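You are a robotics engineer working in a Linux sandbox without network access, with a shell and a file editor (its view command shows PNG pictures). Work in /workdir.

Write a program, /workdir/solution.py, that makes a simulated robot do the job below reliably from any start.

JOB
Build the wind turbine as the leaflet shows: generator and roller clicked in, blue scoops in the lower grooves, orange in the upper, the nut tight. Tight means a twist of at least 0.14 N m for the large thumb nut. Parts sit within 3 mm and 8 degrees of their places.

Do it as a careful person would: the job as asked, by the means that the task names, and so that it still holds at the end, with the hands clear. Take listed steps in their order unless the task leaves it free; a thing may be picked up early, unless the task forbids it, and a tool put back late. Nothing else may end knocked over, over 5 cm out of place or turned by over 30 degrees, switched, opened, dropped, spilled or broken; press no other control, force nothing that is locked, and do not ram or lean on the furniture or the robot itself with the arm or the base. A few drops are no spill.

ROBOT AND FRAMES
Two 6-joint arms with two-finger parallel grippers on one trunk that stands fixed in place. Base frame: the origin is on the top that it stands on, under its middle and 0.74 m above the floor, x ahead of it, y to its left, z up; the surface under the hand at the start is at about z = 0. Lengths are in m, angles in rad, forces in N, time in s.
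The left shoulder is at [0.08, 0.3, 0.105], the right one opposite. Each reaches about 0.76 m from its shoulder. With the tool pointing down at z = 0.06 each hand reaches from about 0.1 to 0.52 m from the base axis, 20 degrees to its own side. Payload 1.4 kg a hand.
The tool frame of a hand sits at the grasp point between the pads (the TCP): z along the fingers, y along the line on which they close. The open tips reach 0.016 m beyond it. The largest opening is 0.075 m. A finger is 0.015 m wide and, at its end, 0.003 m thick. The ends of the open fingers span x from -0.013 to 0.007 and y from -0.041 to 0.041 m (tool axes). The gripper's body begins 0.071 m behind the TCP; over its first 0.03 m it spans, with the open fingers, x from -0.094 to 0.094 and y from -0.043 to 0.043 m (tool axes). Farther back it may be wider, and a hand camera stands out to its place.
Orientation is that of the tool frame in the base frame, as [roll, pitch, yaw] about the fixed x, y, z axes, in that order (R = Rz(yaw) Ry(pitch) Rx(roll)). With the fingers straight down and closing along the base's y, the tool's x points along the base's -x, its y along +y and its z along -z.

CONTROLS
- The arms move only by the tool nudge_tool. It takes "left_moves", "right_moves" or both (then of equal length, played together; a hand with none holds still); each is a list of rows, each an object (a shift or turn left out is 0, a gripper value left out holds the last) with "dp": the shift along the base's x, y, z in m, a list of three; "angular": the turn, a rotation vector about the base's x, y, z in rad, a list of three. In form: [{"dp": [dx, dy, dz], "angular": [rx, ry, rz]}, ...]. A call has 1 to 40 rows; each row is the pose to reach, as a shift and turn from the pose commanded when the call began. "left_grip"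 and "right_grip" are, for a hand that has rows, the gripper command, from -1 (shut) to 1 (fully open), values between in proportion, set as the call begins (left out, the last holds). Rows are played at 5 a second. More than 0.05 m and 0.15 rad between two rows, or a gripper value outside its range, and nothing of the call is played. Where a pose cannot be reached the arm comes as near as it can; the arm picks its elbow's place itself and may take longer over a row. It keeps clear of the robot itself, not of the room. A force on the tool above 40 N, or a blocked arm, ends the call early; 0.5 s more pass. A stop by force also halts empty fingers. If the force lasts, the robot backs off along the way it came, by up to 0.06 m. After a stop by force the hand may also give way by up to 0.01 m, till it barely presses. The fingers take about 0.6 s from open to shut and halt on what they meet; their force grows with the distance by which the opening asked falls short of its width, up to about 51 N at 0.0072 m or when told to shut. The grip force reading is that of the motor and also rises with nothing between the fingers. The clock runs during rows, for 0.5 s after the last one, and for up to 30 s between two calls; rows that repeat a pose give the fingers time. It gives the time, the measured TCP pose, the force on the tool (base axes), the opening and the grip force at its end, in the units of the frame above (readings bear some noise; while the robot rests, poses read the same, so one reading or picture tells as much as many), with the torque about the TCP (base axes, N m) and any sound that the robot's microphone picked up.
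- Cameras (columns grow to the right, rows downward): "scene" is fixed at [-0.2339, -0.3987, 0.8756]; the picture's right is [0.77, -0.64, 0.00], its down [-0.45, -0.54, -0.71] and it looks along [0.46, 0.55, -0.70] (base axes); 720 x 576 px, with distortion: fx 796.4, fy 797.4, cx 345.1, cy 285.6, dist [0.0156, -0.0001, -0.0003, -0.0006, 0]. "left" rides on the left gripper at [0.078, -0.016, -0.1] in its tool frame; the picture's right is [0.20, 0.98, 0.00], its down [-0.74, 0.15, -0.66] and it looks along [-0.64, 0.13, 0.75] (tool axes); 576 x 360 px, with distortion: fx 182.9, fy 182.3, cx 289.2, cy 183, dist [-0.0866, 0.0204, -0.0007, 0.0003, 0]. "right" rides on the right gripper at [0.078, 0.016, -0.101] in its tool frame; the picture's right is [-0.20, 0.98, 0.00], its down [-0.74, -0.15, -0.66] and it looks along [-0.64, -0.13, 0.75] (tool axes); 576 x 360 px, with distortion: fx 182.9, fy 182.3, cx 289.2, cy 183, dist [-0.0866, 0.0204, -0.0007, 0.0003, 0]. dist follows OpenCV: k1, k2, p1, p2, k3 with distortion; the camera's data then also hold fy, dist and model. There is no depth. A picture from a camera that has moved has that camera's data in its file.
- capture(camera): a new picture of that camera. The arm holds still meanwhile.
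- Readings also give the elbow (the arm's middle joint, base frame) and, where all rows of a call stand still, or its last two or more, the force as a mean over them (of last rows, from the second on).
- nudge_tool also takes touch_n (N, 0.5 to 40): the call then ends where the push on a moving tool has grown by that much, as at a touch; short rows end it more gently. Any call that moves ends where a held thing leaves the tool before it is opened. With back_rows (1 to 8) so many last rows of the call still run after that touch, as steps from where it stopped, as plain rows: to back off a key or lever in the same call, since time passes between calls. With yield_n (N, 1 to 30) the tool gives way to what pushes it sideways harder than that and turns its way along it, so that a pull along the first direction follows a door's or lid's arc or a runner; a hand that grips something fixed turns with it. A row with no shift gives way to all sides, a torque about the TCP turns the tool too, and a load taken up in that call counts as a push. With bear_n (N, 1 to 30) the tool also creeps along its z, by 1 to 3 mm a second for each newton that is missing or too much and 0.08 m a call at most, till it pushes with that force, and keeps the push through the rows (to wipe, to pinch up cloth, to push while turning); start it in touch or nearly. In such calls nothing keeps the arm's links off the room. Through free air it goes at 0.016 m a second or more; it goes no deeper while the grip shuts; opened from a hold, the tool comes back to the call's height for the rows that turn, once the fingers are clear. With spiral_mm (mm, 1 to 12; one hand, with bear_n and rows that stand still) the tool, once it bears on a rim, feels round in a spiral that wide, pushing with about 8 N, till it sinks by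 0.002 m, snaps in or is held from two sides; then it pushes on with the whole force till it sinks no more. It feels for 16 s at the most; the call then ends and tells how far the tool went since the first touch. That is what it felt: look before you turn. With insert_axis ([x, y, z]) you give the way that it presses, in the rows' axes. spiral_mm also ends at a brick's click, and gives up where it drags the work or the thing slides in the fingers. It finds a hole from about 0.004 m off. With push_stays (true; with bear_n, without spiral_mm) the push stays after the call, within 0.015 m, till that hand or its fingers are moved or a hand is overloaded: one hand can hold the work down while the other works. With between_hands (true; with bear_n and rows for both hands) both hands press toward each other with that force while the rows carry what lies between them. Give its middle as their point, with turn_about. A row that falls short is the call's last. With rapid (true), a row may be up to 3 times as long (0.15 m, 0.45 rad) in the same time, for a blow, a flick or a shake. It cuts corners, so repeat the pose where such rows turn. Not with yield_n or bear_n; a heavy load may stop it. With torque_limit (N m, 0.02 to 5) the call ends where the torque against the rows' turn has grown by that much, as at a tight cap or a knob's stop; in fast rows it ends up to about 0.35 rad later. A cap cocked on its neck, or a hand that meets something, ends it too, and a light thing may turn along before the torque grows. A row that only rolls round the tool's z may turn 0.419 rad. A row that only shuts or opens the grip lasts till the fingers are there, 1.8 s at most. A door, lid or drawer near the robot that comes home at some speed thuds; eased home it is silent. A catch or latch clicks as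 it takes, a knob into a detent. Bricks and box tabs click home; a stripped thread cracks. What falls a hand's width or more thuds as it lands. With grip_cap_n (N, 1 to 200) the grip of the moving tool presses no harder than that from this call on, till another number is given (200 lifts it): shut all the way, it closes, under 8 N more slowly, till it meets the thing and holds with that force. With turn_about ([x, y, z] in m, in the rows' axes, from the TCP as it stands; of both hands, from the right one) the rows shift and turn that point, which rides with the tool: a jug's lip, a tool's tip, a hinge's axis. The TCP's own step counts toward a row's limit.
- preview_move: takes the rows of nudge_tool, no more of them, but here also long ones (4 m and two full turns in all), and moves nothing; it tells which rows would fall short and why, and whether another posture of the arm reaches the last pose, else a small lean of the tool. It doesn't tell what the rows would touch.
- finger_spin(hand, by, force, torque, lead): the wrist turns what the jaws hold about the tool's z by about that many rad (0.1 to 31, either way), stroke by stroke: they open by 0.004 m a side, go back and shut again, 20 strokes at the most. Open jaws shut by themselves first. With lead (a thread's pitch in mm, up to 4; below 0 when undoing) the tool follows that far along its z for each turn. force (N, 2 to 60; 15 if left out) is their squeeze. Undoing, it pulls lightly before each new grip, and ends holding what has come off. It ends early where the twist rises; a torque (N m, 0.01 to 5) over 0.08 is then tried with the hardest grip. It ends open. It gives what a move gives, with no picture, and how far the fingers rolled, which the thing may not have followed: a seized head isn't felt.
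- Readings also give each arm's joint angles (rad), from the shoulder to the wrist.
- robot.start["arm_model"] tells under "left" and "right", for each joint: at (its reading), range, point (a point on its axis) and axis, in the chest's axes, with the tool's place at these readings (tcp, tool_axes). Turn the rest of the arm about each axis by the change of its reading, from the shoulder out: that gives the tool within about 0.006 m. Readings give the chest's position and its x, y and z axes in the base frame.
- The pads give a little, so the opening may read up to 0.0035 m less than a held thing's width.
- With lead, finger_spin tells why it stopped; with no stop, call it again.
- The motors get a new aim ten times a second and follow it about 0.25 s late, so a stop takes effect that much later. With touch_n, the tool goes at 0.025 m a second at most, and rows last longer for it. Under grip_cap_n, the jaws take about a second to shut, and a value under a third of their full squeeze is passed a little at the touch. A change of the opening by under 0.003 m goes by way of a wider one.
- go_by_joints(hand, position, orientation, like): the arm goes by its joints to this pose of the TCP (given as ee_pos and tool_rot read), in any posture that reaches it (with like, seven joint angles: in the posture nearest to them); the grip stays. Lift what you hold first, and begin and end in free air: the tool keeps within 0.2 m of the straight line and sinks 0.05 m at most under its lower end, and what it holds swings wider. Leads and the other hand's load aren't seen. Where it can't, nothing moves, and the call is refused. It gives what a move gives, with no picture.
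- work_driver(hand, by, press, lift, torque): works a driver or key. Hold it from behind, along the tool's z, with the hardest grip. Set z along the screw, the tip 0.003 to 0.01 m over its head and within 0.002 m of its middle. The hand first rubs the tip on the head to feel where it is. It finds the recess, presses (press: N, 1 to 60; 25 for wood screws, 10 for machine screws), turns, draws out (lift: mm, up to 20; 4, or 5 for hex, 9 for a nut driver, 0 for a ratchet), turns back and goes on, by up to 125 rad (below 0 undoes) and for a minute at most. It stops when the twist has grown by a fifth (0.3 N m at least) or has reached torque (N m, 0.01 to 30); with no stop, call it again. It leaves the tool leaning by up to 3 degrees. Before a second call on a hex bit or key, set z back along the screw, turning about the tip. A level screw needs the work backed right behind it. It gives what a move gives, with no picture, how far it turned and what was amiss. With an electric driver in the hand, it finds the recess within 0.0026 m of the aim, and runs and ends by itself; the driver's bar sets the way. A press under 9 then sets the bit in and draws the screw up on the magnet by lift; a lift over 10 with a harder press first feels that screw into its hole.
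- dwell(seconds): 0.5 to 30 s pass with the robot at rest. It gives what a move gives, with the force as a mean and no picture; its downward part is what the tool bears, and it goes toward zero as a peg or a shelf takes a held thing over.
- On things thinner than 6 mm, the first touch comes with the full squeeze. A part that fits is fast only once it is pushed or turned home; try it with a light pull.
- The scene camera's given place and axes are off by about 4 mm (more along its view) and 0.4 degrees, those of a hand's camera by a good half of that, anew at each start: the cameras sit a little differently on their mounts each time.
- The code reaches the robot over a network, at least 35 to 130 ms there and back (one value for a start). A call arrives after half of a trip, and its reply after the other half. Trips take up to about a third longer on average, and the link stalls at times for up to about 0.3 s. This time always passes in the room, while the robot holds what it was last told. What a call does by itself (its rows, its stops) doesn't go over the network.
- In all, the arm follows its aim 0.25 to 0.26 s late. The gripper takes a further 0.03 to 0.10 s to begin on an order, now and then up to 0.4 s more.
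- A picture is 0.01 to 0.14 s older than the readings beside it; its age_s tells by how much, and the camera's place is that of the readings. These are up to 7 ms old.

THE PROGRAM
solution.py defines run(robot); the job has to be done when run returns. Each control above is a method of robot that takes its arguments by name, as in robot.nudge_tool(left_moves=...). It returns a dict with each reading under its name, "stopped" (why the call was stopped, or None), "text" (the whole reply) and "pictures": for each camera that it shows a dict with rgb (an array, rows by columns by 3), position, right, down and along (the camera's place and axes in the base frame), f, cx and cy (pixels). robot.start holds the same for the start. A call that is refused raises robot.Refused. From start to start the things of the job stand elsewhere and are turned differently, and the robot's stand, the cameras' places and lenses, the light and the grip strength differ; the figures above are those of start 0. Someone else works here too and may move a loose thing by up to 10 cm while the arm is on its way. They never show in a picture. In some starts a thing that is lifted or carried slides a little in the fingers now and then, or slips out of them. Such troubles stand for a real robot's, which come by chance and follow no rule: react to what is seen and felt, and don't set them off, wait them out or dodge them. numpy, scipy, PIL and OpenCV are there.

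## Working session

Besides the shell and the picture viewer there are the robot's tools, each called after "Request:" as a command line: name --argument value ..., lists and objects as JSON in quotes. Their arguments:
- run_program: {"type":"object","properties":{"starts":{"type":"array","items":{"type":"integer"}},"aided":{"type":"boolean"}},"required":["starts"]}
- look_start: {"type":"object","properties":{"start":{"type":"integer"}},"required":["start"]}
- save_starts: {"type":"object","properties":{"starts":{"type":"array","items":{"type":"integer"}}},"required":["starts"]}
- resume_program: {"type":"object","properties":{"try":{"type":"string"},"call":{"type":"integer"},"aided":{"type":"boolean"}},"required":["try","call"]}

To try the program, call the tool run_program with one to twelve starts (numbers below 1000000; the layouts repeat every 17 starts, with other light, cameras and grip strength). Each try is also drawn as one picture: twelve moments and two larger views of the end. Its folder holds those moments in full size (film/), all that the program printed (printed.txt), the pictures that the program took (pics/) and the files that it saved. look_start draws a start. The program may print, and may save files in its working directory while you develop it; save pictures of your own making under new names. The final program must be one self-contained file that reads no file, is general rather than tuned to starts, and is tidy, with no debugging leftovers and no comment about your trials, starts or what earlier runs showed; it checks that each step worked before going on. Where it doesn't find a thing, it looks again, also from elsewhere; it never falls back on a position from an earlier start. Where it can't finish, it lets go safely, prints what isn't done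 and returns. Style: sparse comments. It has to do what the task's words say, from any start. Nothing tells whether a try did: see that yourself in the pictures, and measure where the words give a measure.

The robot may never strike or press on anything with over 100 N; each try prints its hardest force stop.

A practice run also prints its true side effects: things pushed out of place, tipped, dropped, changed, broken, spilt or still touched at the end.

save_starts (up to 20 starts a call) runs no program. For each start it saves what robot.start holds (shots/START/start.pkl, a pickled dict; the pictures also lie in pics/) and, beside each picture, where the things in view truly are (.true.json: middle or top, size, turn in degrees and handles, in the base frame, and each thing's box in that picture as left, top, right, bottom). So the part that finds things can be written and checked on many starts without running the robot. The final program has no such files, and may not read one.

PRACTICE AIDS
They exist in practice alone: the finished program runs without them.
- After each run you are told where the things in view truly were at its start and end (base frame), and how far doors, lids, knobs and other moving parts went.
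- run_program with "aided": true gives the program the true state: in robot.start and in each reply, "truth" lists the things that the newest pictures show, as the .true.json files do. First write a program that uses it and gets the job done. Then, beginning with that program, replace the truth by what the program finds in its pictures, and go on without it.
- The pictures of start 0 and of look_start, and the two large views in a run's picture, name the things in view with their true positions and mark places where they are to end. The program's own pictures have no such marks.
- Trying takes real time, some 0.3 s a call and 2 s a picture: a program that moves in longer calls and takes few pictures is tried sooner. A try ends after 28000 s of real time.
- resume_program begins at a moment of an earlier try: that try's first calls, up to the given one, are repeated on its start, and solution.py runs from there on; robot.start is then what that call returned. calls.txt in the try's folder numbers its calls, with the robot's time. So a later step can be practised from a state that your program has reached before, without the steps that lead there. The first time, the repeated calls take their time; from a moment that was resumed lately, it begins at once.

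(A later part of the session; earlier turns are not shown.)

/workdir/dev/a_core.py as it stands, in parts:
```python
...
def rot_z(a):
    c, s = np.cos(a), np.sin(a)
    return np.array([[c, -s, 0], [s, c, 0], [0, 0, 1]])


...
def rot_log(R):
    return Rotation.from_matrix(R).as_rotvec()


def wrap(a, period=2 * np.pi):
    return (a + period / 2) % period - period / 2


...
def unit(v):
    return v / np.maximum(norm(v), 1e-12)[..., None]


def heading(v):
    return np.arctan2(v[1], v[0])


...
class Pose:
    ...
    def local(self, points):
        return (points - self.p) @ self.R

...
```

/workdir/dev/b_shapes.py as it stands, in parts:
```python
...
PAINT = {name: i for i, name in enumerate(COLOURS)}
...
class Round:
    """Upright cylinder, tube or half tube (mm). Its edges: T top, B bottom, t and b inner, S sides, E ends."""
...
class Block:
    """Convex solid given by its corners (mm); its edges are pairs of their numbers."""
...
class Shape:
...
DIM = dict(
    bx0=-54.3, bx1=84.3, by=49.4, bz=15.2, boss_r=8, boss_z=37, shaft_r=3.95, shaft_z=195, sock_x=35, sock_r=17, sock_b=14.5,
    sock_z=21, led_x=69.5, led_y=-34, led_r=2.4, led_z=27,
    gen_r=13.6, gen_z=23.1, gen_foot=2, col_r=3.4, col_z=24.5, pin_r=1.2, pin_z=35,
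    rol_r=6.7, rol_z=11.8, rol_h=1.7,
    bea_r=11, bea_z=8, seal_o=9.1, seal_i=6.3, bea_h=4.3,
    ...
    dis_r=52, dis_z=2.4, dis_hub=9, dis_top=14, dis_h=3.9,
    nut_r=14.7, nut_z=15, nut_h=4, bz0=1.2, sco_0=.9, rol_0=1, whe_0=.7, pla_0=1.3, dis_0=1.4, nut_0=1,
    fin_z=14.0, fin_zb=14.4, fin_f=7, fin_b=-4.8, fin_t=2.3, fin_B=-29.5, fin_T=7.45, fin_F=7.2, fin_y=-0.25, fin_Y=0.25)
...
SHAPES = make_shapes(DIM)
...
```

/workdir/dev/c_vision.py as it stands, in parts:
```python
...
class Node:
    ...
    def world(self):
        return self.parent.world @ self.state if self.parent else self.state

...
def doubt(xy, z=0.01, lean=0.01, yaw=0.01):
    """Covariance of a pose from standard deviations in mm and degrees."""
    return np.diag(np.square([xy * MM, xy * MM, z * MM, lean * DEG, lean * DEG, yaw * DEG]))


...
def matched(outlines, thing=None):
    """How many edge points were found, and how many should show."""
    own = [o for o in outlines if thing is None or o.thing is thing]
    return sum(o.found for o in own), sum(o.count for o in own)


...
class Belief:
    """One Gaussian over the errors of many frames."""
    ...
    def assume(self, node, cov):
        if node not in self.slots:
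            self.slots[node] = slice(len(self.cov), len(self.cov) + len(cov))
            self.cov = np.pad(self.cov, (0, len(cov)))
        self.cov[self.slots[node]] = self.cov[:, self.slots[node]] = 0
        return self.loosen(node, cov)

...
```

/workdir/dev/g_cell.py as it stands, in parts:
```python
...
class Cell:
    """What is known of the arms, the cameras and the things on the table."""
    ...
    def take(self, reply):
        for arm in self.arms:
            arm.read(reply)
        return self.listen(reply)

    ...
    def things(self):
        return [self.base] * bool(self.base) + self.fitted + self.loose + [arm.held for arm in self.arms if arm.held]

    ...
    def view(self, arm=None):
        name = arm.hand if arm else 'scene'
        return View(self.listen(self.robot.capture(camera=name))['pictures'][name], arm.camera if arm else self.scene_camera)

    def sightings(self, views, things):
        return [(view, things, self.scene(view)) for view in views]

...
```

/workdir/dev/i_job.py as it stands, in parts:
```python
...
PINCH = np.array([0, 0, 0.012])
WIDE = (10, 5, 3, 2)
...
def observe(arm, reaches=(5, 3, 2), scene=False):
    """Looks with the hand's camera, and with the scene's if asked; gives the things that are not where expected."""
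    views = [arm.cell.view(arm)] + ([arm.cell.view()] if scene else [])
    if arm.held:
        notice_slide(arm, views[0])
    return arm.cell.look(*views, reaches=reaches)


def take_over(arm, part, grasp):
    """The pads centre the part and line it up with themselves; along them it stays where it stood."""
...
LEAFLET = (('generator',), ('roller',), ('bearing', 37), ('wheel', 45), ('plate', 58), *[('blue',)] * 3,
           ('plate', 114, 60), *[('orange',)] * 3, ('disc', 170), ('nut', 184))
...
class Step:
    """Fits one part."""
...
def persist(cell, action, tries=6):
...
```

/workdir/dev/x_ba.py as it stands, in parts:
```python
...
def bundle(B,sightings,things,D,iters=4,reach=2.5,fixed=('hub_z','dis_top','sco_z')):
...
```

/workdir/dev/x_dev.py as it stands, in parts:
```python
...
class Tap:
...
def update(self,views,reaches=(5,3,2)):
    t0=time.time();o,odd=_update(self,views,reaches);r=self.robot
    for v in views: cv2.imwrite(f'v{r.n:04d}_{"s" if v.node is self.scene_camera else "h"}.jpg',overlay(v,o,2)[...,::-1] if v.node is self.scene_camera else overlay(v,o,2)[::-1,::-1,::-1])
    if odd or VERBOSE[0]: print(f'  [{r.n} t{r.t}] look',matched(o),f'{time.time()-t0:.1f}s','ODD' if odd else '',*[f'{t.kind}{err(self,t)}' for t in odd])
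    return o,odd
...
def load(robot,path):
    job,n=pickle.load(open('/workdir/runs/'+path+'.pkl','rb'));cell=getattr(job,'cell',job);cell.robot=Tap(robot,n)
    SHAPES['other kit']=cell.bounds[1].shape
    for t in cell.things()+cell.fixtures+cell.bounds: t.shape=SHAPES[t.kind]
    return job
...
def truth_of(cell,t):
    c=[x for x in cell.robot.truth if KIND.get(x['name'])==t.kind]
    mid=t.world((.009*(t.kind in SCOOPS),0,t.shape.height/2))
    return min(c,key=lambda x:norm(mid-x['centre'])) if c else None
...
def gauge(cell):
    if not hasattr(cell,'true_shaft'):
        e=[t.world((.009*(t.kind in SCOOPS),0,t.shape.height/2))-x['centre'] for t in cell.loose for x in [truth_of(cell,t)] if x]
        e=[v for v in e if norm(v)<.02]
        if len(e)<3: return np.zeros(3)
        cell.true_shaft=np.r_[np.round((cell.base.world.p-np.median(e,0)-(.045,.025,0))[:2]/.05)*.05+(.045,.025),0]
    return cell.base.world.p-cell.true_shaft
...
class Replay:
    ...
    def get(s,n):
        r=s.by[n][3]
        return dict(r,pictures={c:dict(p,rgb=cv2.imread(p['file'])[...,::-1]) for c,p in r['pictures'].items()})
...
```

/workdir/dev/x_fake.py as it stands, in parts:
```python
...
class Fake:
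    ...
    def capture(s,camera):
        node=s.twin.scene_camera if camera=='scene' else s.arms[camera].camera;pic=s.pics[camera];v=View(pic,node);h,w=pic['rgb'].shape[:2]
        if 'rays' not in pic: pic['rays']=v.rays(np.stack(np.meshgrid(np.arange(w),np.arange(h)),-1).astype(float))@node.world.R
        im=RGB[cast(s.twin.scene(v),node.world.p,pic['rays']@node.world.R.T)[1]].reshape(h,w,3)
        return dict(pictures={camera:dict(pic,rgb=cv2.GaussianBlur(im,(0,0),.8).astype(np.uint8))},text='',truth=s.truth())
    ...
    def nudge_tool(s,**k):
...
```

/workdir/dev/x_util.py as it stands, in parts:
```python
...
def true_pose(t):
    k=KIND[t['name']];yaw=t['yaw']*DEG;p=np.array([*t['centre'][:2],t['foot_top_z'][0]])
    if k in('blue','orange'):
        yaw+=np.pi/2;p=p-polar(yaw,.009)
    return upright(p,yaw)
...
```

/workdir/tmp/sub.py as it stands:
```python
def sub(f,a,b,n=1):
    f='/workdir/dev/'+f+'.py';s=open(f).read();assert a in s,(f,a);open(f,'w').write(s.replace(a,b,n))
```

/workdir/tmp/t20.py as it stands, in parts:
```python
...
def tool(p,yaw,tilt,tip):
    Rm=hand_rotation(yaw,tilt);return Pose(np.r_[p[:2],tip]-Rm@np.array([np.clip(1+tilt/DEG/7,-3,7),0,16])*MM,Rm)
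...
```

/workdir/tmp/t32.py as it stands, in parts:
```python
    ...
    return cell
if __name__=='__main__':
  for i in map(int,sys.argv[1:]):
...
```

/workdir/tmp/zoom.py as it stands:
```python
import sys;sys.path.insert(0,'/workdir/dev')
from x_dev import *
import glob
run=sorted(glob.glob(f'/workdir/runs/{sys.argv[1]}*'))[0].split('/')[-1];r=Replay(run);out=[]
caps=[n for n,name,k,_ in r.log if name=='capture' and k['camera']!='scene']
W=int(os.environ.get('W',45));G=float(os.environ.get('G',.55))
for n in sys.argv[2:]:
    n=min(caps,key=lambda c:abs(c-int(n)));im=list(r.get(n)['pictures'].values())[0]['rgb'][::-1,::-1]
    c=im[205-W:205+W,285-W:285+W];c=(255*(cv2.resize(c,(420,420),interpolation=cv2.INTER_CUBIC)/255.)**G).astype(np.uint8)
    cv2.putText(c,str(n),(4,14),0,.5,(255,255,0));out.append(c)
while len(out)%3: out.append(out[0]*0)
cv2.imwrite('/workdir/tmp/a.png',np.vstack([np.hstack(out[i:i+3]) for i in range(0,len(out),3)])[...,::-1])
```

View /workdir/tmp/a.png

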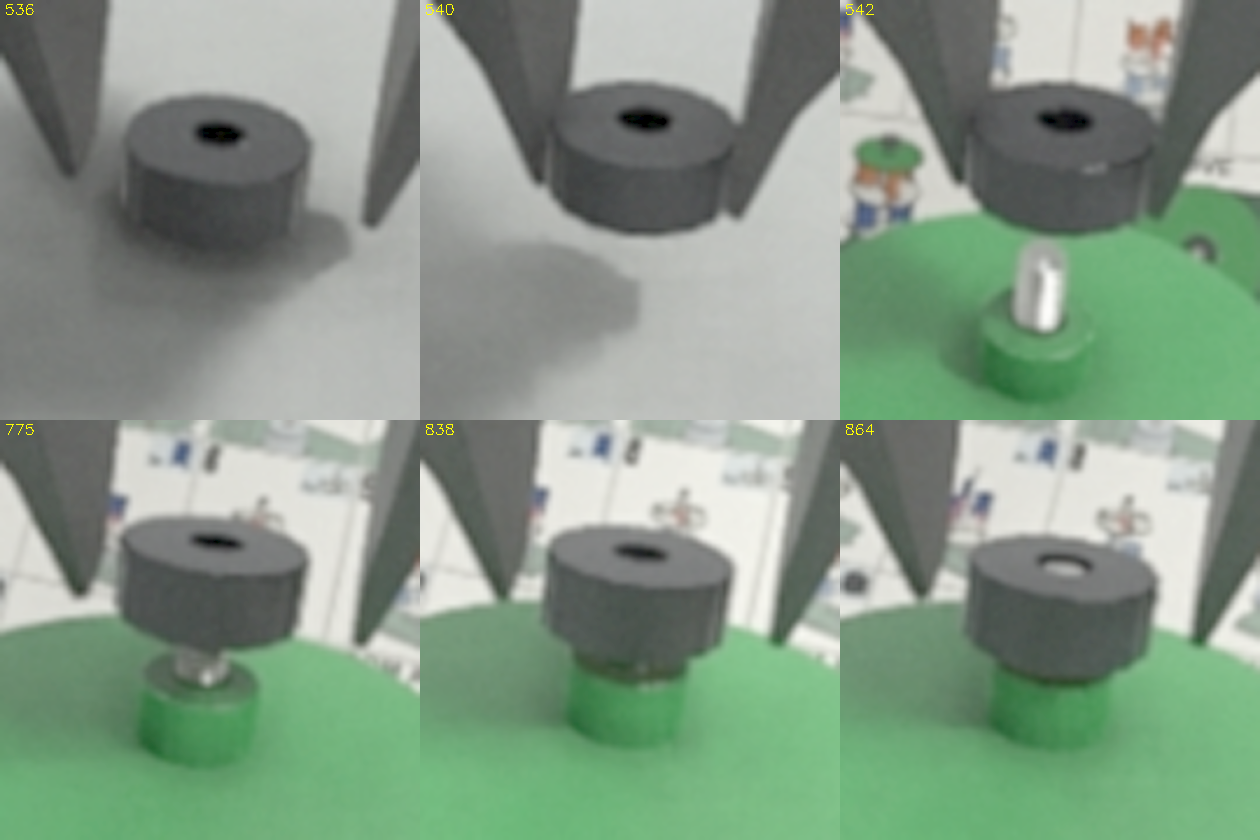

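```bash
cd /workdir && cp -r dev dev_029 && mkdir -p tmp/ep && cat > tmp/mkep.py <<'E'
import sys;sys.path.insert(0,'/workdir/dev')
from x_dev import *
import x_dev,io,contextlib
os.chdir('/workdir/tmp/ep');Cell.update=x_dev._update
run=sys.argv[1];rp=Replay(run)
_to=i_job.take_over
def to(arm,part,grasp):
    cell=arm.cell;r=cell.robot;cell.robot=None
    pickle.dump((cell,r.n,arm,part,grasp),open(f'/workdir/runs/{run}/hold_{r.n:04d}_{part.kind}.pkl','wb'));cell.robot=r
    print(run,r.n,part.kind,file=sys.stderr)
    if r.n>=last-45 and part.kind!='nut': raise EOFError
    _to(arm,part,grasp)
i_job.take_over=to
def stop(*a): raise EOFError
Step.screw_on=stop;Step.leave=stop
for k in range(14):
    if not os.path.exists(f'/workdir/runs/{run}/state_s{k}.pkl'): break
    f=f'/workdir/runs/{run}/state_s{k+1}.pkl';last=pickle.load(open(f,'rb'))[1] if os.path.exists(f) else 9999
    cell=load(rp,f'{run}/state_s{k}');rp.n=cell.robot.n
    try:
        with contextlib.redirect_stdout(io.StringIO()): persist(cell,Step(cell,*LEAFLET[k]).run)
    except (EOFError,Setback) as e: print(k,e)
E
(python3 tmp/mkep.py 029_start1; python3 tmp/mkep.py 029_start4) > tmp/e1.txt 2>&1 &
(python3 tmp/mkep.py 029_start2; python3 tmp/mkep.py 029_start3) > tmp/e2.txt 2>&1 ; wait; grep -h replay tmp/e?.txt; ls runs/029*/hold* | wc -l; tail -3 tmp/e1.txt
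```

```text
64
4 
5 
6 the blue sat badly in the fingers
```

```bash
cd /workdir && cat > tmp/ep.py <<'E'
"""ep.py PATTERN... : follows holding episodes offline. BLIND=1: held part not refitted"""
import sys;sys.path.insert(0,'/workdir/dev')
from x_dev import *
import x_dev,io,contextlib,glob
os.chdir('/workdir/tmp/ep')
if not os.environ.get('PIC'): Cell.update=x_dev._update
Cell.seek=lambda *a:None
BLIND=os.environ.get('BLIND');MAXN=int(os.environ.get('MAXN',5));RP={}
def episode(f):
    run=f.split('/')[-2]
    if run not in RP: RP[run]=Replay(run)
    rp=RP[run];cell,n,arm,part,grasp=pickle.load(open(f,'rb'));cell.robot=Tap(rp,n);rp.n=n
    SHAPES['other kit']=cell.bounds[1].shape
    for t in cell.things()+cell.fixtures+cell.bounds+[x for a in cell.arms for x in a.fingers]: t.shape=SHAPES[t.kind]
    rows=[];slid=[]
    i_job.debug=lambda *a:slid.append(len(rows))
    with contextlib.redirect_stdout(io.StringIO()):
        i_job.take_over(arm,part,grasp)
        if BLIND:
            al=cell.sightings;cell.sightings=lambda v,t:al(v,[x for x in t if x is not part])
        while len(rows)<MAXN and rp.n+1 in rp.by:
            n,name,k,r=rp.by[rp.n+1]
            if name!='capture':
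                if k.get(arm.hand+'_grip',-1)>-.99: break
                cell.take(getattr(cell.robot,name)());continue
            if k['camera']!=arm.hand: cell.robot.capture();continue
            if arm.gap<arm.held_gap-3*MM: break
            i_job.observe(arm,(WIDE,(8,4,2),(5,3,2))[min(len(rows),2)],scene=rp.by.get(n+1,(0,0,{}))[2].get('camera')=='scene')
            x=truth_of(cell,part)
            if x:
                e=(part.world((.009*(part.kind in SCOOPS),0,part.shape.height/2))-gauge(cell)-x['centre'])/MM
                e=e@rot_z(arm.tool.world.yaw+np.pi);y=wrap(part.world.yaw-true_pose(x).yaw)/DEG if part.kind in SCOOPS else 0
                rows.append((*e,x['tilt']-part.world.lean/DEG,y))
    print(run[:3],run[9:],f.split('_')[-2],part.kind[:5],'t',round(np.arccos(-grasp.R[2,2])/DEG),*([round(heading(grasp((0.004,0,0.016)))/DEG)] if part.kind in SCOOPS else []),'|',' | '.join('*'*(i in slid)+(' '.join(f'{v:.0f}'.replace('-0','0') for v in r[:4+(part.kind in SCOOPS)])) for i,r in enumerate(rows)),flush=True)
    return rows
if __name__=='__main__':
    import multiprocessing as mp
    fs=sorted({f for p in sys.argv[1:] for f in glob.glob('/workdir/runs/'+p+'*.pkl')},key=lambda f:(f.split('_')[-1],f))
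    with mp.Pool(2) as P: R=P.map(episode,fs,1)
    A=np.array([r for rows in R for r in rows[2:4]]);print('mean',A.mean(0),'rms',np.sqrt((A**2).mean(0)),'max',np.abs(A).max(0))
E
time BLIND=1 python3 tmp/ep.py '029*/hold_'
```

```text
029 2 0155 beari t 45 | -1 -1 1 0 | 0 0 1 0 | 0 -1 1 0 | -1 -1 1 0
029 1 0078 beari t 45 | -2 0 0 0 | -1 -1 0 1 | -1 0 0 0 | -1 0 0 0
029 3 0109 beari t 40 | 1 0 1 0 | -1 0 1 0 | -1 0 1 0 | -1 0 1 0
029 4 0372 beari t 45 | 0 -1 0 0 | 0 0 1 0 | 0 -1 1 0 | 0 0 0 -13 | 0 0 0 -8
029 1 0154 blue t 40 8 | -2 0 0 3 9 | -2 1 -1 -2 9 | -2 0 -1 -1 9 | -2 1 0 -1 9
029 1 0176 blue t 7 16 | -1 -1 0 3 -1 | -1 -1 0 1 0 | 0 -2 0 0 0 | 1 -1 -1 1 -1
029 1 0201 blue t 7 16 | -2 -1 0 2 -2 | -1 -1 0 -2 -3 | -1 -1 0 -2 -2 | -1 -1 -1 -2 -2
029 2 0234 blue t 7 16 | -1 -2 0 3 -10 | -1 -2 -1 -2 -10 | -1 -1 -1 -2 -10 | -1 -1 -1 -2 -10
029 2 0260 blue t 7 16 | -1 0 0 4 -1 | 0 -1 0 -2 -1 | 0 -1 0 -2 -1 | 1 0 -1 -1 -1 | 1 0 0 0 -1
029 2 0288 blue t 40 -7 | -1 0 -1 2 2 | -1 1 -1 -2 2 | -1 0 -1 -2 3 | -1 0 -1 -3 2
029 3 0185 blue t 30 -44 | -1 0 -1 3 0 | 0 1 -1 -1 0 | -1 1 -1 -2 0 | 0 1 -1 -1 0
029 3 0230 blue t 7 14 | 0 1 0 2 -3 | -1 1 0 -1 -2
029 3 0208 blue t 40 38 | 0 1 0 2 1 | -1 2 0 -1 1 | 0 2 0 0 1 | 0 2 0 0 1
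029 3 0249 blue t 7 16 | -1 1 -1 5 0 | 0 1 -1 -5 0
029 3 0355 blue t 7 16 | -1 0 -1 3 1 | -1 -1 -1 0 1
029 3 0267 blue t 7 16 | 0 -1 0 3 1 | 0 -1 0 -2 1 | 0 -1 0 -3 1 | 0 -1 0 -1 1 | 0 -1 0 1 0
029 4 0507 blue t 52 -56 | 0 -2 -4 1 0 | 1 -1 -4 -3 0
029 4 0482 blue t 7 16 | -1 -2 -1 2 -3 | 0 -1 -1 -2 -2 | 0 -1 -1 -2 -3 | 1 -1 -1 -2 -3
029 4 0525 blue t 52 -56 | 1 -2 0 3 -2 | 2 -2 0 -2 -3
029 4 0543 blue t 52 -56 | 2 -2 0 2 -1 | 2 -3 0 -1 -1
029 4 0561 blue t 52 -56 | 1 -2 1 2 0 | 2 -2 0 -2 0
029 4 0579 blue t 52 -56 | 1 -2 1 4 0 | 2 -2 0 -3 0
029 4 0597 blue t 52 -56 | 1 -1 0 1 0 | 1 -3 0 -2 0
029 1 0327 disc t 22 | -2 1 0 0 | -1 0 0 0 | 0 0 0 1 | -1 0 0 0
029 2 0406 disc t 22 | 0 0 0 0 | 0 1 0 0 | -1 0 0 0 | -1 0 1 0
029 1 0024 gener t 10 | 2 -1 1 0 | 1 0 0 0 | 1 0 0 0 | 1 0 -1 -1
029 3 0512 disc t 22 | -1 0 0 0 | -1 0 0 0 | -1 0 1 0 | -1 0 1 0
029 2 0027 gener t 0 | 1 1 0 0 | 0 0 -1 0 | 1 0 -1 0 | 1 0 -2 5 | 0 0 -2 7
029 2 0109 gener t 0 | 0 -1 0 0 | 1 0 0 0 | 1 0 0 1 | 1 -1 0 -2
029 3 0037 gener t 35 | 1 0 1 0 | 0 0 1 0
029 4 0024 gener t 0 | 0 1 1 0 | 0 0 -1 0 | 0 0 0 0 | 1 0 -1 -1
029 1 0351 nut t 25 | 1 1 1 0 | 0 0 0 0 | 1 0 -1 0 | 1 0 -1 -1 | 1 0 0 0
029 1 0438 nut t 25 | -2 0 0 0 | -1 0 0 0 | -2 0 0 0 | -2 0 -1 0
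029 2 0430 nut t 25 | -1 -1 0 0 | -1 0 0 0 | -1 0 -1 0 | -1 0 0 -4
029 3 0538 nut t 25 | 0 0 1 0 | 0 0 -1 0 | 0 0 0 0 | 1 0 -1 -3 | 0 0 0 -2
029 3 0619 nut t 25 | 0 0 0 0 | 0 0 0 0 | 0 0 0 0 | 1 0 -1 0 | 0 0 -1 0
029 1 0251 orang t 30 -14 | -2 2 -3 1 1 | -4 2 -2 0 1 | -3 2 -3 0 1 | -3 1 -3 -1 2
029 3 0703 nut t 25 | 0 0 0 0 | 0 0 1 0 | 0 0 0 0 | 1 0 -1 0 | 0 0 -1 0
029 1 0274 orang t 30 16 | 1 2 1 1 -1 | -1 2 0 -1 -1 | 0 2 0 -1 -1 | -1 1 -1 -1 -1
029 2 0335 orang t 30 -46 | -2 -1 1 1 -4 | -1 0 0 0 -4 | -1 -1 1 1 -4 | -1 -1 0 1 -4
029 1 0303 orang t 30 -16 | -1 -1 0 2 -6 | -1 -1 0 -1 -6 | -1 -1 0 -1 -7 | -1 0 -1 -1 -7
029 2 0362 orang t 30 -29 | 0 1 0 2 2 | -1 1 -1 -2 2 | -1 1 0 -2 2 | 0 2 0 -1 2
029 2 0384 orang t 30 -16 | -2 0 0 1 -3 | -2 -2 0 -1 -4 | -2 -2 0 0 -3 | -2 -1 0 -1 -3
029 3 0422 orang t 30 -31 | 0 -2 1 2 0 | 0 -1 0 0 0 | 0 -1 0 -1 0 | 0 -1 0 0 0
029 3 0446 orang t 40 -37 | 0 2 -1 1 0 | 0 2 -2 1 0 | 0 2 -2 0 0 | 0 2 -2 0 0
029 3 0469 orang t 52 -34 | 0 2 -1 0 -3 | -1 1 0 -1 -2
029 1 0129 plate t 42 | -1 1 0 1 | -1 0 0 0 | 0 -1 0 0 | 0 0 0 0
029 2 0207 plate t 42 | 0 -1 0 0 | -1 0 -1 0 | -1 0 -1 0 | -2 0 -1 0
029 1 0224 plate t 37 | 1 0 1 1 | 1 1 1 0 | 1 0 1 0 | 1 0 0 0
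029 2 0310 plate t 37 | 2 0 0 0 | 2 0 -1 0 | 2 0 -1 0 | 3 -1 0 0
029 3 0158 plate t 42 | 1 1 0 -1 | 1 0 -1 0 | 1 0 0 0 | 0 0 0 0
029 3 0397 plate t 37 | 1 0 1 0 | 2 0 1 0 | 1 -1 0 0 | 1 0 1 1
029 4 0450 plate t 42 | 2 0 0 0 | 1 -1 -1 0 | 1 0 0 0 | 2 -1 -1 -1 | 2 0 0 2
029 1 0047 rolle t 10 | 0 0 0 1 | 0 0 0 0 | 0 0 -1 1 | 1 0 -1 1
029 2 0132 rolle t 10 | -1 0 0 0 | -1 0 -1 0 | 0 0 -1 1 | 0 0 -1 0
029 3 0079 rolle t 10 | 0 0 0 0 | 0 0 0 0 | 0 0 0 0 | 1 0 -1 1 | 0 0 0 0
029 4 0048 rolle t 10 | -2 -1 0 0 | -1 0 0 0 | -1 -1 0 0 | 0 -1 0 0 | -1 0 0 0
029 4 0142 rolle t 10 | 0 1 0 0 | 0 0 0 0 | 0 0 0 1 | 0 0 -1 1 | 0 0 -1 1
029 4 0236 rolle t 10 | 0 0 -1 0 | 1 0 -1 -1 | 0 -1 -1 1 | 0 0 -1 1 | 0 0 -1 0
029 1 0103 wheel t 45 | 1 -1 0 0 | 0 0 0 0 | 0 0 0 -1 | 0 -1 0 0
029 4 0330 rolle t 10 | -1 0 -1 1 | -1 0 -1 1 | 0 0 -1 0 | -1 0 -1 0 | 0 0 -2 0
029 2 0182 wheel t 45 | -2 0 0 1 | -1 0 0 0 | -2 -1 0 0 | -1 0 1 0
029 3 0134 wheel t 45 | 1 0 0 0 | 0 0 1 0 | 0 1 0 0 | 0 0 0 0
029 4 0415 wheel t 45 | 0 1 0 0 | 0 0 0 0 | 1 0 0 0 | 1 0 -1 5 | 0 0 0 6
mean [-0.23 -0.13 -0.37 -0.43 -0.29] rms [1.06 0.78 0.86 1.77 2.31] max [ 3.37  1.93  3.21 12.77 10.08]
real	1m5.234s
user	2m5.241s
sys	0m0.724s
```

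```bash
cd /workdir/runs && grep -vE 'SAVED|found|^twist|let go|stroke|done ' 029_start2/printed.txt | cut -c1-130 | head -34; grep -h "Trying" 029_start2/printed.txt; grep -l "slipped\|thud" */printed.txt
```

```text
  [15 t38.5] look (838, 886) 1.0s ODD blue(0.3 0.5 -0 0.1)
plan generator 2.5 left [386. 423.] tilt 0 arc -72 spot None
closed [ 0.46  0.32 -1.07] gap 26.6
[38] generator lined off -0.3 -0.4 6.4 | err 1.6 -0.4 -0.1 | foot 23 tilt 0 (0.1) | F -0.3 0.1 -0.9
[40] generator entered off 1.1 -0.7 2.6 | err 1 -0.6 -1.9 | foot 18 tilt 6 (0.5) | F 1 -1 16.2
[46] generator lined off 0.2 -0.2 7 | err 1.1 0.9 -0.5 | foot 22 tilt 7 (0.3) | F 2 -0.7 1.1
[48] generator entered off -1.2 0.4 3.4 | err 0.8 -0.6 -2.1 | foot 19 tilt 7 (0.0) | F 3.6 -1.4 20.6
[52] generator lined off -0.6 -0.1 7.2 | err 1.4 0.9 -0.3 | foot 21 tilt 7 (0.1) | F 0.7 -1 -3
[54] generator entered off -1.8 0.5 3.6 | err 1.2 -0.5 -1.9 | foot 19 tilt 7 (0.2) | F 4.4 -0.7 18.9
[57] generator lined off -0.1 0.3 7.9 | err 0.9 0.3 -0.5 | foot 23 tilt 7 (0.1) | F -0.5 0.6 0.9
[59] generator entered off -1.4 0.7 3.4 | err 0.6 -0.3 -2.1 | foot 19 tilt 7 (0.3) | F 4.4 -1.7 19.6
[63] generator lined off -1.1 -0.5 7.8 | err 0.9 -0.5 -0.7 | foot 23 tilt 7 (0.0) | F 5.8 -1 -0.3
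[65] generator entered off -2.1 0.3 3.4 | err 0.8 -0.7 -2.1 | foot 19 tilt 7 (0.1) | F 4.8 -0.2 20
[69] generator lined off 0.5 -0.6 6.9 | err 1.6 0.4 -0.6 | foot 22 tilt 7 (0.2) | F -1.1 0 -1.6
[71] generator entered off -1 -0 3.3 | err 1 -0.1 -2.2 | foot 19 tilt 7 (0.2) | F 4.5 -1.5 19
[74] generator lined off -0.5 0.8 7.7 | err 0.6 -0.2 -0.8 | foot 22 tilt 7 (0.2) | F 7.1 -2.4 0.3
slid 2.9 5.1 [-1.43  0.94  0.76] [0.44 7.92 0.1 ]
[76] generator entered off -3 2.5 3.7 | err 1.5 0.3 -2 | foot 19 tilt 7 (9.5) | F 4 -1.9 18
[82] generator lined off 9.5 -4.4 6.1 | err 0.8 -0.2 -1.4 | foot 21 tilt 6 (2.2) | F -1.2 -2.3 -1.4
[84] generator entered off 11.6 -4.6 4.4 | err 2.8 -0.4 -2.1 | foot 20 tilt 6 (2.4) | F -1 -0.7 16.1
[90] generator lined off 11.7 -3.6 7.1 | err 2 -1.4 -1.4 | foot 22 tilt 6 (2.4) | F 1.3 -1.3 -0.5
[92] generator entered off 14.5 -3 4.1 | err 3.5 -0.7 -2.4 | foot 20 tilt 7 (3.2) | F 2.6 -5.9 19
Trying again: the generator did not go in.
plan generator 2.5 left [164.  12.] tilt 0 arc -72 spot None
closed [ 0.14 -1.59 -2.44] gap 26.6
[117] generator lined off 0.5 0.1 6.7 | err 0.4 0.2 0.2 | foot 22 tilt 2 (0.2) | F -0.8 0.6 1.7
  [118 t180.3] heard: snap
[119] generator entered off 0.1 -0.4 0.3 | err 0.1 -0.5 -0.2 | foot 16 tilt 0 (0.3) | F -1.5 2 11.3
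[119] generator pressed off 0.1 -0.4 0.3 | err 0.1 -0.5 -0.2 | foot 16 tilt 0 (0.3) | F -1.5 2 11.3
plan roller 2.4 left [236. 190.] tilt 10 arc -120 spot None
closed [-0.94  0.45  0.  ] gap 12.4
  [140 t209.1] look (838, 920) 0.5s ODD roller(0.6 -0.9 -0.4 tilt 1/0.5)
[140] roller lined off -0.3 0.1 10.1 | err -0.3 -0.3 -0.4 | foot 53 tilt 1 (0.5) | F -5.1 0.2 -1.5
  [141 t211.7] heard: snap
Trying again: the generator did not go in.
Trying again: the orange is not where it was.
019_start2/printed.txt
020_start2/printed.txt
```

```bash
cd /workdir && cat tmp/sub.py; cat > tmp/p1.py <<'E'
from sub import sub
sub('b_shapes',"""'finger': (55, 55, 55), 'unknown': (100, 100, 100),
""","""'void': (4, 4, 4), 'finger': (55, 55, 55),
    'print': (140, 140, 140), 'unknown': (100, 100, 100),
""")
sub('b_shapes',"""Shape(Round('black', d.nut_r, d.nut_0, d.nut_z, 'TBS'))""","""Shape(Round('black', d.nut_r, d.nut_0, d.nut_z, 'TBS'), Round('black', 8, 0, d.nut_0),
                     Round('void', d.nut_h, 1, d.nut_z + .05, 'T'))""")
sub('b_shapes','nut_0=1,','nut_0=3,')
sub('b_shapes',"Shape(*(Block('unknown', [(x, *yz)","Shape(*(Block('print', [(x, *yz)")
sub('c_vision',"""        good &= (paints != PAINT['unknown']).all(0)
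""","""        good &= (paints != PAINT['unknown']).all(0)
        good &= (paints != PAINT['print']).all(0) | (paints == PAINT['black']).any(0)
""")
E
PYTHONPATH=tmp python3 tmp/p1.py; grep -n "unknown" dev/[c-i]_*.py; cat > tmp/t40.py <<'E'
import sys;sys.path.insert(0,'/workdir/dev')
from x_dev import *
from x_ba import bundle
import x_dev,glob;Cell.update=x_dev._update;Cell.seek=lambda *a:None
os.chdir('/workdir/tmp/ep')
for f in sorted(glob.glob(f'/workdir/runs/029*/hold*{sys.argv[1]}.pkl'))[:int(sys.argv[2])]:
    rp=Replay(f.split('/')[-2]);cell,n,arm,part,grasp=pickle.load(open(f,'rb'));cell.robot=Tap(rp,n);rp.n=n
    for t in cell.things()+cell.fixtures: t.shape=SHAPES[t.kind]
    take_over(arm,part,grasp);cell.take(cell.robot.nudge_tool());v=cell.view(arm);cell.update([v])
    B=Belief().assume(part,doubt(.5,.5,.5,.5));D=dict(DIM)
    bundle(B,cell.sightings([v],[part]),[part],D,fixed=('nut_z','gen_z','rol_z','bea_z','sco_z'))
E
python3 tmp/t40.py nut 6 | grep -v iter
```

```text
def sub(f,a,b,n=1):
    f='/workdir/dev/'+f+'.py';s=open(f).read();assert a in s,(f,a);open(f,'w').write(s.replace(a,b,n))
dev/c_vision.py:132:        good &= (paints != PAINT['unknown']).all(0)
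dev/c_vision.py:221:        """Keeps a share of each of the node's errors and makes the rest unknown again."""
nut_r=14.37±0.18, nut_h=4.29±0.17, nut_0=2.90±0.28
nut_r=14.32±0.15, nut_h=4.23±0.17, nut_0=3.21±0.24
nut_r=14.39±0.15, nut_h=4.48±0.16, nut_0=3.00±0.24
nut_r=14.37±0.19, nut_h=4.14±0.17, nut_0=3.00±0.28
nut_r=14.46±0.21, nut_h=4.16±0.17, nut_0=3.11±0.31
nut_r=14.49±0.24, nut_h=3.92±0.18, nut_0=3.35±0.33
```

```bash
cd /workdir && sed -i 's/nut_r=14.7, nut_z=15, nut_h=4,/nut_r=14.5, nut_z=15, nut_h=4.2,/' dev/b_shapes.py; for k in generator roller bearing wheel disc plate; do python3 tmp/t40.py $k 5 | grep -v iter | sed 's/±0\.\([0-9]\)[0-9]/(\1)/g'; done
```

```text
gen_r=13.49(2), gen_foot=2.22(6), col_r=3.83(2), col_z=25.54(6)
gen_r=13.65(1), gen_foot=2.01(6), col_r=3.55(1), col_z=24.45(6)
gen_r=13.70(1), gen_foot=3.08(7), col_r=3.43(3), col_z=24.90±1.27
gen_r=13.53(1), gen_foot=2.35(3), col_r=2.66(7), col_z=25.69(6)
gen_r=13.84(2), gen_foot=1.97(7), col_r=3.74(2), col_z=23.86(7)
rol_r=6.42(8), rol_0=1.37±1.23
rol_r=6.89(6), rol_h=1.37(7), rol_0=1.24±1.13
rol_r=6.46(9), rol_0=0.51±1.29
rol_r=6.37(2), rol_h=1.89(3), rol_0=0.64(7)
rol_r=6.69(1), rol_0=1.09(7)
seal_o=10.51(4), seal_i=6.08(2)
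seal_o=8.93(2), seal_i=5.82(2)
seal_o=9.49(4), seal_i=6.35(4)
seal_o=8.91(5), seal_i=6.28(4)
whe_r=27.80(2), whe_z=8.61(4), whe_y=25.17(2), whe_yz=9.15(4), whe_top=13.26(5), whe_0=0.62(4)
whe_r=27.84(1), whe_z=8.71(4), whe_y=24.75(3), whe_yz=9.14(4), whe_top=13.03(5), whe_0=0.53(4)
whe_r=27.88(1), whe_z=8.63(4), whe_y=25.05(2), whe_yz=9.15(4), whe_top=13.93(5), whe_h=3.32±1.65, whe_0=0.49(4)
whe_r=27.94(1), whe_z=8.85(5), whe_y=25.12(9), whe_yz=9.11(5), whe_0=0.63(5)
dis_r=52.06(2), dis_z=2.16(5), dis_hub=9.51(8), dis_top=14.12±1.70, dis_0=2.14(5)
dis_r=52.23(2), dis_z=2.14(5), dis_hub=9.59(5), dis_top=14.13±1.40, dis_h=4.00±1.49, dis_0=2.15(5)
dis_r=51.88(2), dis_z=1.98(5), dis_hub=9.92±1.19, dis_top=13.96±1.21, dis_h=3.82±1.59, dis_0=1.98(5)
pla_r=51.99(2), pla_z=3.07(5), hub_r=8.92(2), hub_z=56.74(4), pla_h=5.70(4), gro_c=30.73(1), gro_z=8.88(5), gro_o=18.62(1), gro_i=15.22(1), pla_0=1.00(5)
pla_r=52.70(2), pla_z=2.41(5), hub_r=9.40(1), hub_z=55.94(4), pla_h=4.09(3), gro_c=30.51(1), gro_z=8.52(5), gro_o=19.82(1), gro_i=14.91(1), pla_0=2.40(5)
pla_r=52.10(2), pla_z=3.01(5), hub_r=9.06(1), hub_z=56.40(4), pla_h=6.81(9), gro_c=30.56(1), gro_z=8.90(5), gro_o=18.29(1), gro_i=15.01(1), pla_0=1.52(5)
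pla_r=51.99(2), pla_z=3.28(5), hub_r=9.66(1), hub_z=56.52(4), pla_h=4.54(3), gro_c=30.56(1), gro_z=8.51(5), gro_o=19.88(1), gro_i=14.61(1), pla_0=0.82(6)
pla_r=52.16(2), pla_z=2.92(5), hub_r=9.29(1), hub_z=56.55(4), pla_h=4.80(4), gro_c=29.80(1), gro_z=9.45(5), gro_o=19.22(1), gro_i=14.46(1), pla_0=1.19(5)
```

```bash
cd /workdir && W=40 python3 tmp/zoom.py 029_start2 29 32 38 140 117 157
```

```text
(no output)
```

View /workdir/tmp/a.png

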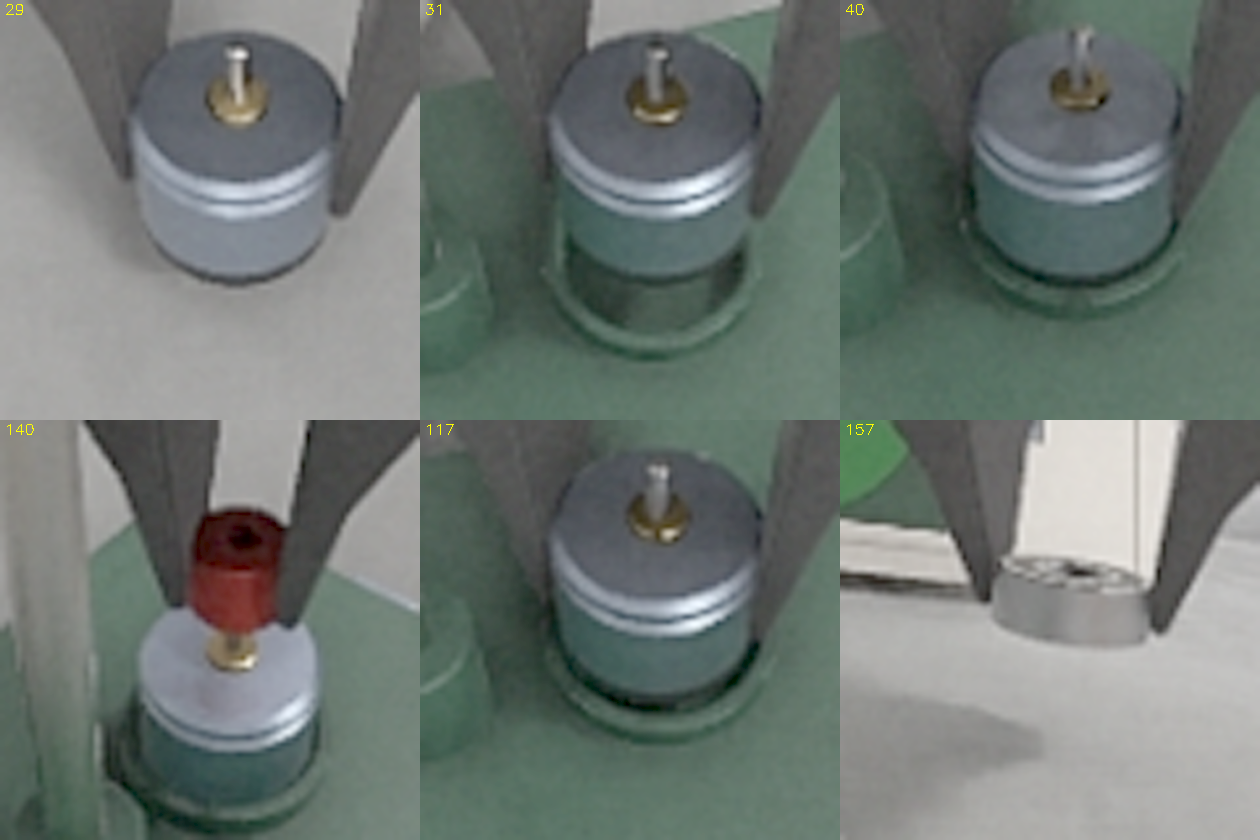

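```bash
cd /workdir && cat > tmp/t41.py <<'E'
import sys;sys.path.insert(0,'/workdir/dev')
from x_dev import *
import x_dev,glob;Cell.update=x_dev._update;Cell.seek=lambda *a:None
os.chdir('/workdir/tmp/ep');A=[];RP={}
for f in sorted(glob.glob(f'/workdir/runs/029*/hold*blue.pkl')+glob.glob(f'/workdir/runs/029*/hold*orange.pkl')):
    run=f.split('/')[-2];rp=RP[run]=RP.get(run) or Replay(run);cell,n,arm,part,grasp=pickle.load(open(f,'rb'));cell.robot=Tap(rp,n);rp.n=n
    for t in cell.things()+cell.fixtures+[x for a in cell.arms for x in a.fingers+[a.palm]]: t.shape=SHAPES[t.kind]
    take_over(arm,part,grasp);cell.take(cell.robot.nudge_tool());v=cell.view(arm)
    s0=part.state;pin=s0.local(PINCH);up=UP;out=unit(grasp.R[:,1]*np.sign(grasp.R[:,1]@pin));fwd=-unit(grasp.R[:,0]*(1,1,0))
    cols=[np.r_[d*s*MM,0,0,0] for d,s in((fwd,1),(out,1.5),(up,1.2))]+[np.r_[np.cross(a,-pin),a]*s*DEG for a,s in((fwd,3),(out,2),(up,3))]+[np.r_[0,0,0,up]*6*DEG]
    C=np.kron(np.eye(2),s0.R)@np.array(cols).T
    o=Belief().assume(part,C@C.T).fit(cell.sightings([v],[part]),(8,5,3,2))
    D=s0.inv()@part.state;w=rot_log(D.R)/DEG;d=(D((0,0,pin[2]))-(0,0,pin[2]))/MM
    side=np.sign(np.cross(out,fwd)[2])
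    row=[np.arccos(-grasp.R[2,2])/DEG,heading(out)/DEG*side,side,arm.gap/MM,d@fwd,d@out,d@up,w@np.cross(up,out),w@np.cross(up,fwd),w[2]*side,*matched(o)];A.append(row)
A=np.array(sorted(A));np.set_printoptions(precision=1)
print('tilt arc side gap | fwd out up | top-out top-fwd spin');print(A);print(A.mean(0),A.std(0))
E
python3 tmp/t41.py
```

```text
tilt arc side gap | fwd out up | top-out top-fwd spin
[[  7.   -0.   -1.    4.4   0.9   1.7   1.    2.1   0.8  -2.8 104.  110. ]
 [  7.   -0.   -1.    4.6   0.6   1.5   0.9   2.6   1.1   0.2 104.  110. ]
 [  7.   -0.   -1.    4.6   0.9   1.5   1.3   2.1   1.   -0.1  96.  100. ]
 [  7.   -0.   -1.    4.7   0.3   1.2   1.    3.2   0.4  -1.  123.  125. ]
 [  7.   -0.   -1.    4.7   1.9   1.7   1.5   2.1  -0.1 -10.1  65.   70. ]
 [  7.   -0.   -1.    5.    0.6   1.7   1.2   2.6   0.3   0.8 104.  110. ]
 [  7.   -0.   -1.    5.1   1.4   1.9   1.7   3.3   0.1  -2.9 103.  105. ]
 [  7.   -0.   -1.    5.2   1.1   1.5   1.8   4.5   1.7  -0.6 112.  113. ]
 [  7.   30.    1.    4.6   0.3   1.6   0.6   2.2  -0.1   3.   60.   65. ]
 [ 30.  -45.    1.    3.8   0.3   1.7   1.4   2.3  -0.5   1.3  78.   84. ]
 [ 30.  -30.    1.    4.1   0.4   1.3   0.7   1.4   0.3  -2.  102.  108. ]
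 [ 30.  -15.    1.    4.4   2.5   1.7   2.9   0.   -2.    0.2 103.  117. ]
 [ 30.   15.   -1.    3.8   0.9   1.7   1.3   1.1  -0.8  -3.   71.   74. ]
 [ 30.   15.   -1.    4.    0.8   1.4   1.7   1.4   0.4  -5.8  69.   75. ]
 [ 30.   15.    1.    4.2   0.6   1.4   0.5   0.8  -2.1   2.2  59.   62. ]
 [ 30.   30.   -1.    4.3   0.3   1.4   0.3   1.4  -0.3   0.1  68.   76. ]
 [ 30.   45.   -1.    3.8   1.    1.3   0.4   0.7  -0.3  -3.3  72.   75. ]
 [ 40.  -45.    1.    4.8   0.8   2.    1.2   0.2  -0.1   1.3  55.   59. ]
 [ 40.  -15.    1.    4.    0.4   2.    2.1   3.2   1.3  -3.1 123.  133. ]
 [ 40.   -0.    1.    4.4   1.6   1.6   2.1   2.9  -1.6  -6.6  63.   70. ]
 [ 40.   30.    1.    5.7   0.5   1.8   0.9   1.1  -0.3   0.4  55.   63. ]
 [ 52.  -45.    1.    4.8   0.1   2.4   0.6   0.8   0.5   2.7  74.   79. ]
 [ 52.   45.   -1.    4.1  -0.1   1.8   0.1   2.3  -0.8   0.5  94.  102. ]
 [ 52.   45.   -1.    4.4  -0.1   2.    0.9   3.8  -0.5   0.6  94.  102. ]
 [ 52.   45.   -1.    4.4   0.1   2.    0.7   2.2  -0.4  -0.5  92.  100. ]
 [ 52.   45.   -1.    4.4   0.4   2.    0.9   1.8  -0.9   0.5  92.  101. ]
 [ 52.   45.   -1.    4.4   1.3   2.5   4.6   2.9  -0.5  -1.2  97.  103. ]
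 [ 52.   45.   -1.    4.8   0.1   1.9   1.1   2.9  -1.2  -1.2  92.  100. ]]
[29.5  9.1 -0.3  4.5  0.7  1.7  1.3  2.1 -0.2 -1.1 86.6 92.5] [17.5 28.4  1.   0.4  0.6  0.3  0.9  1.1  0.9  2.8 20.  20.5]
```

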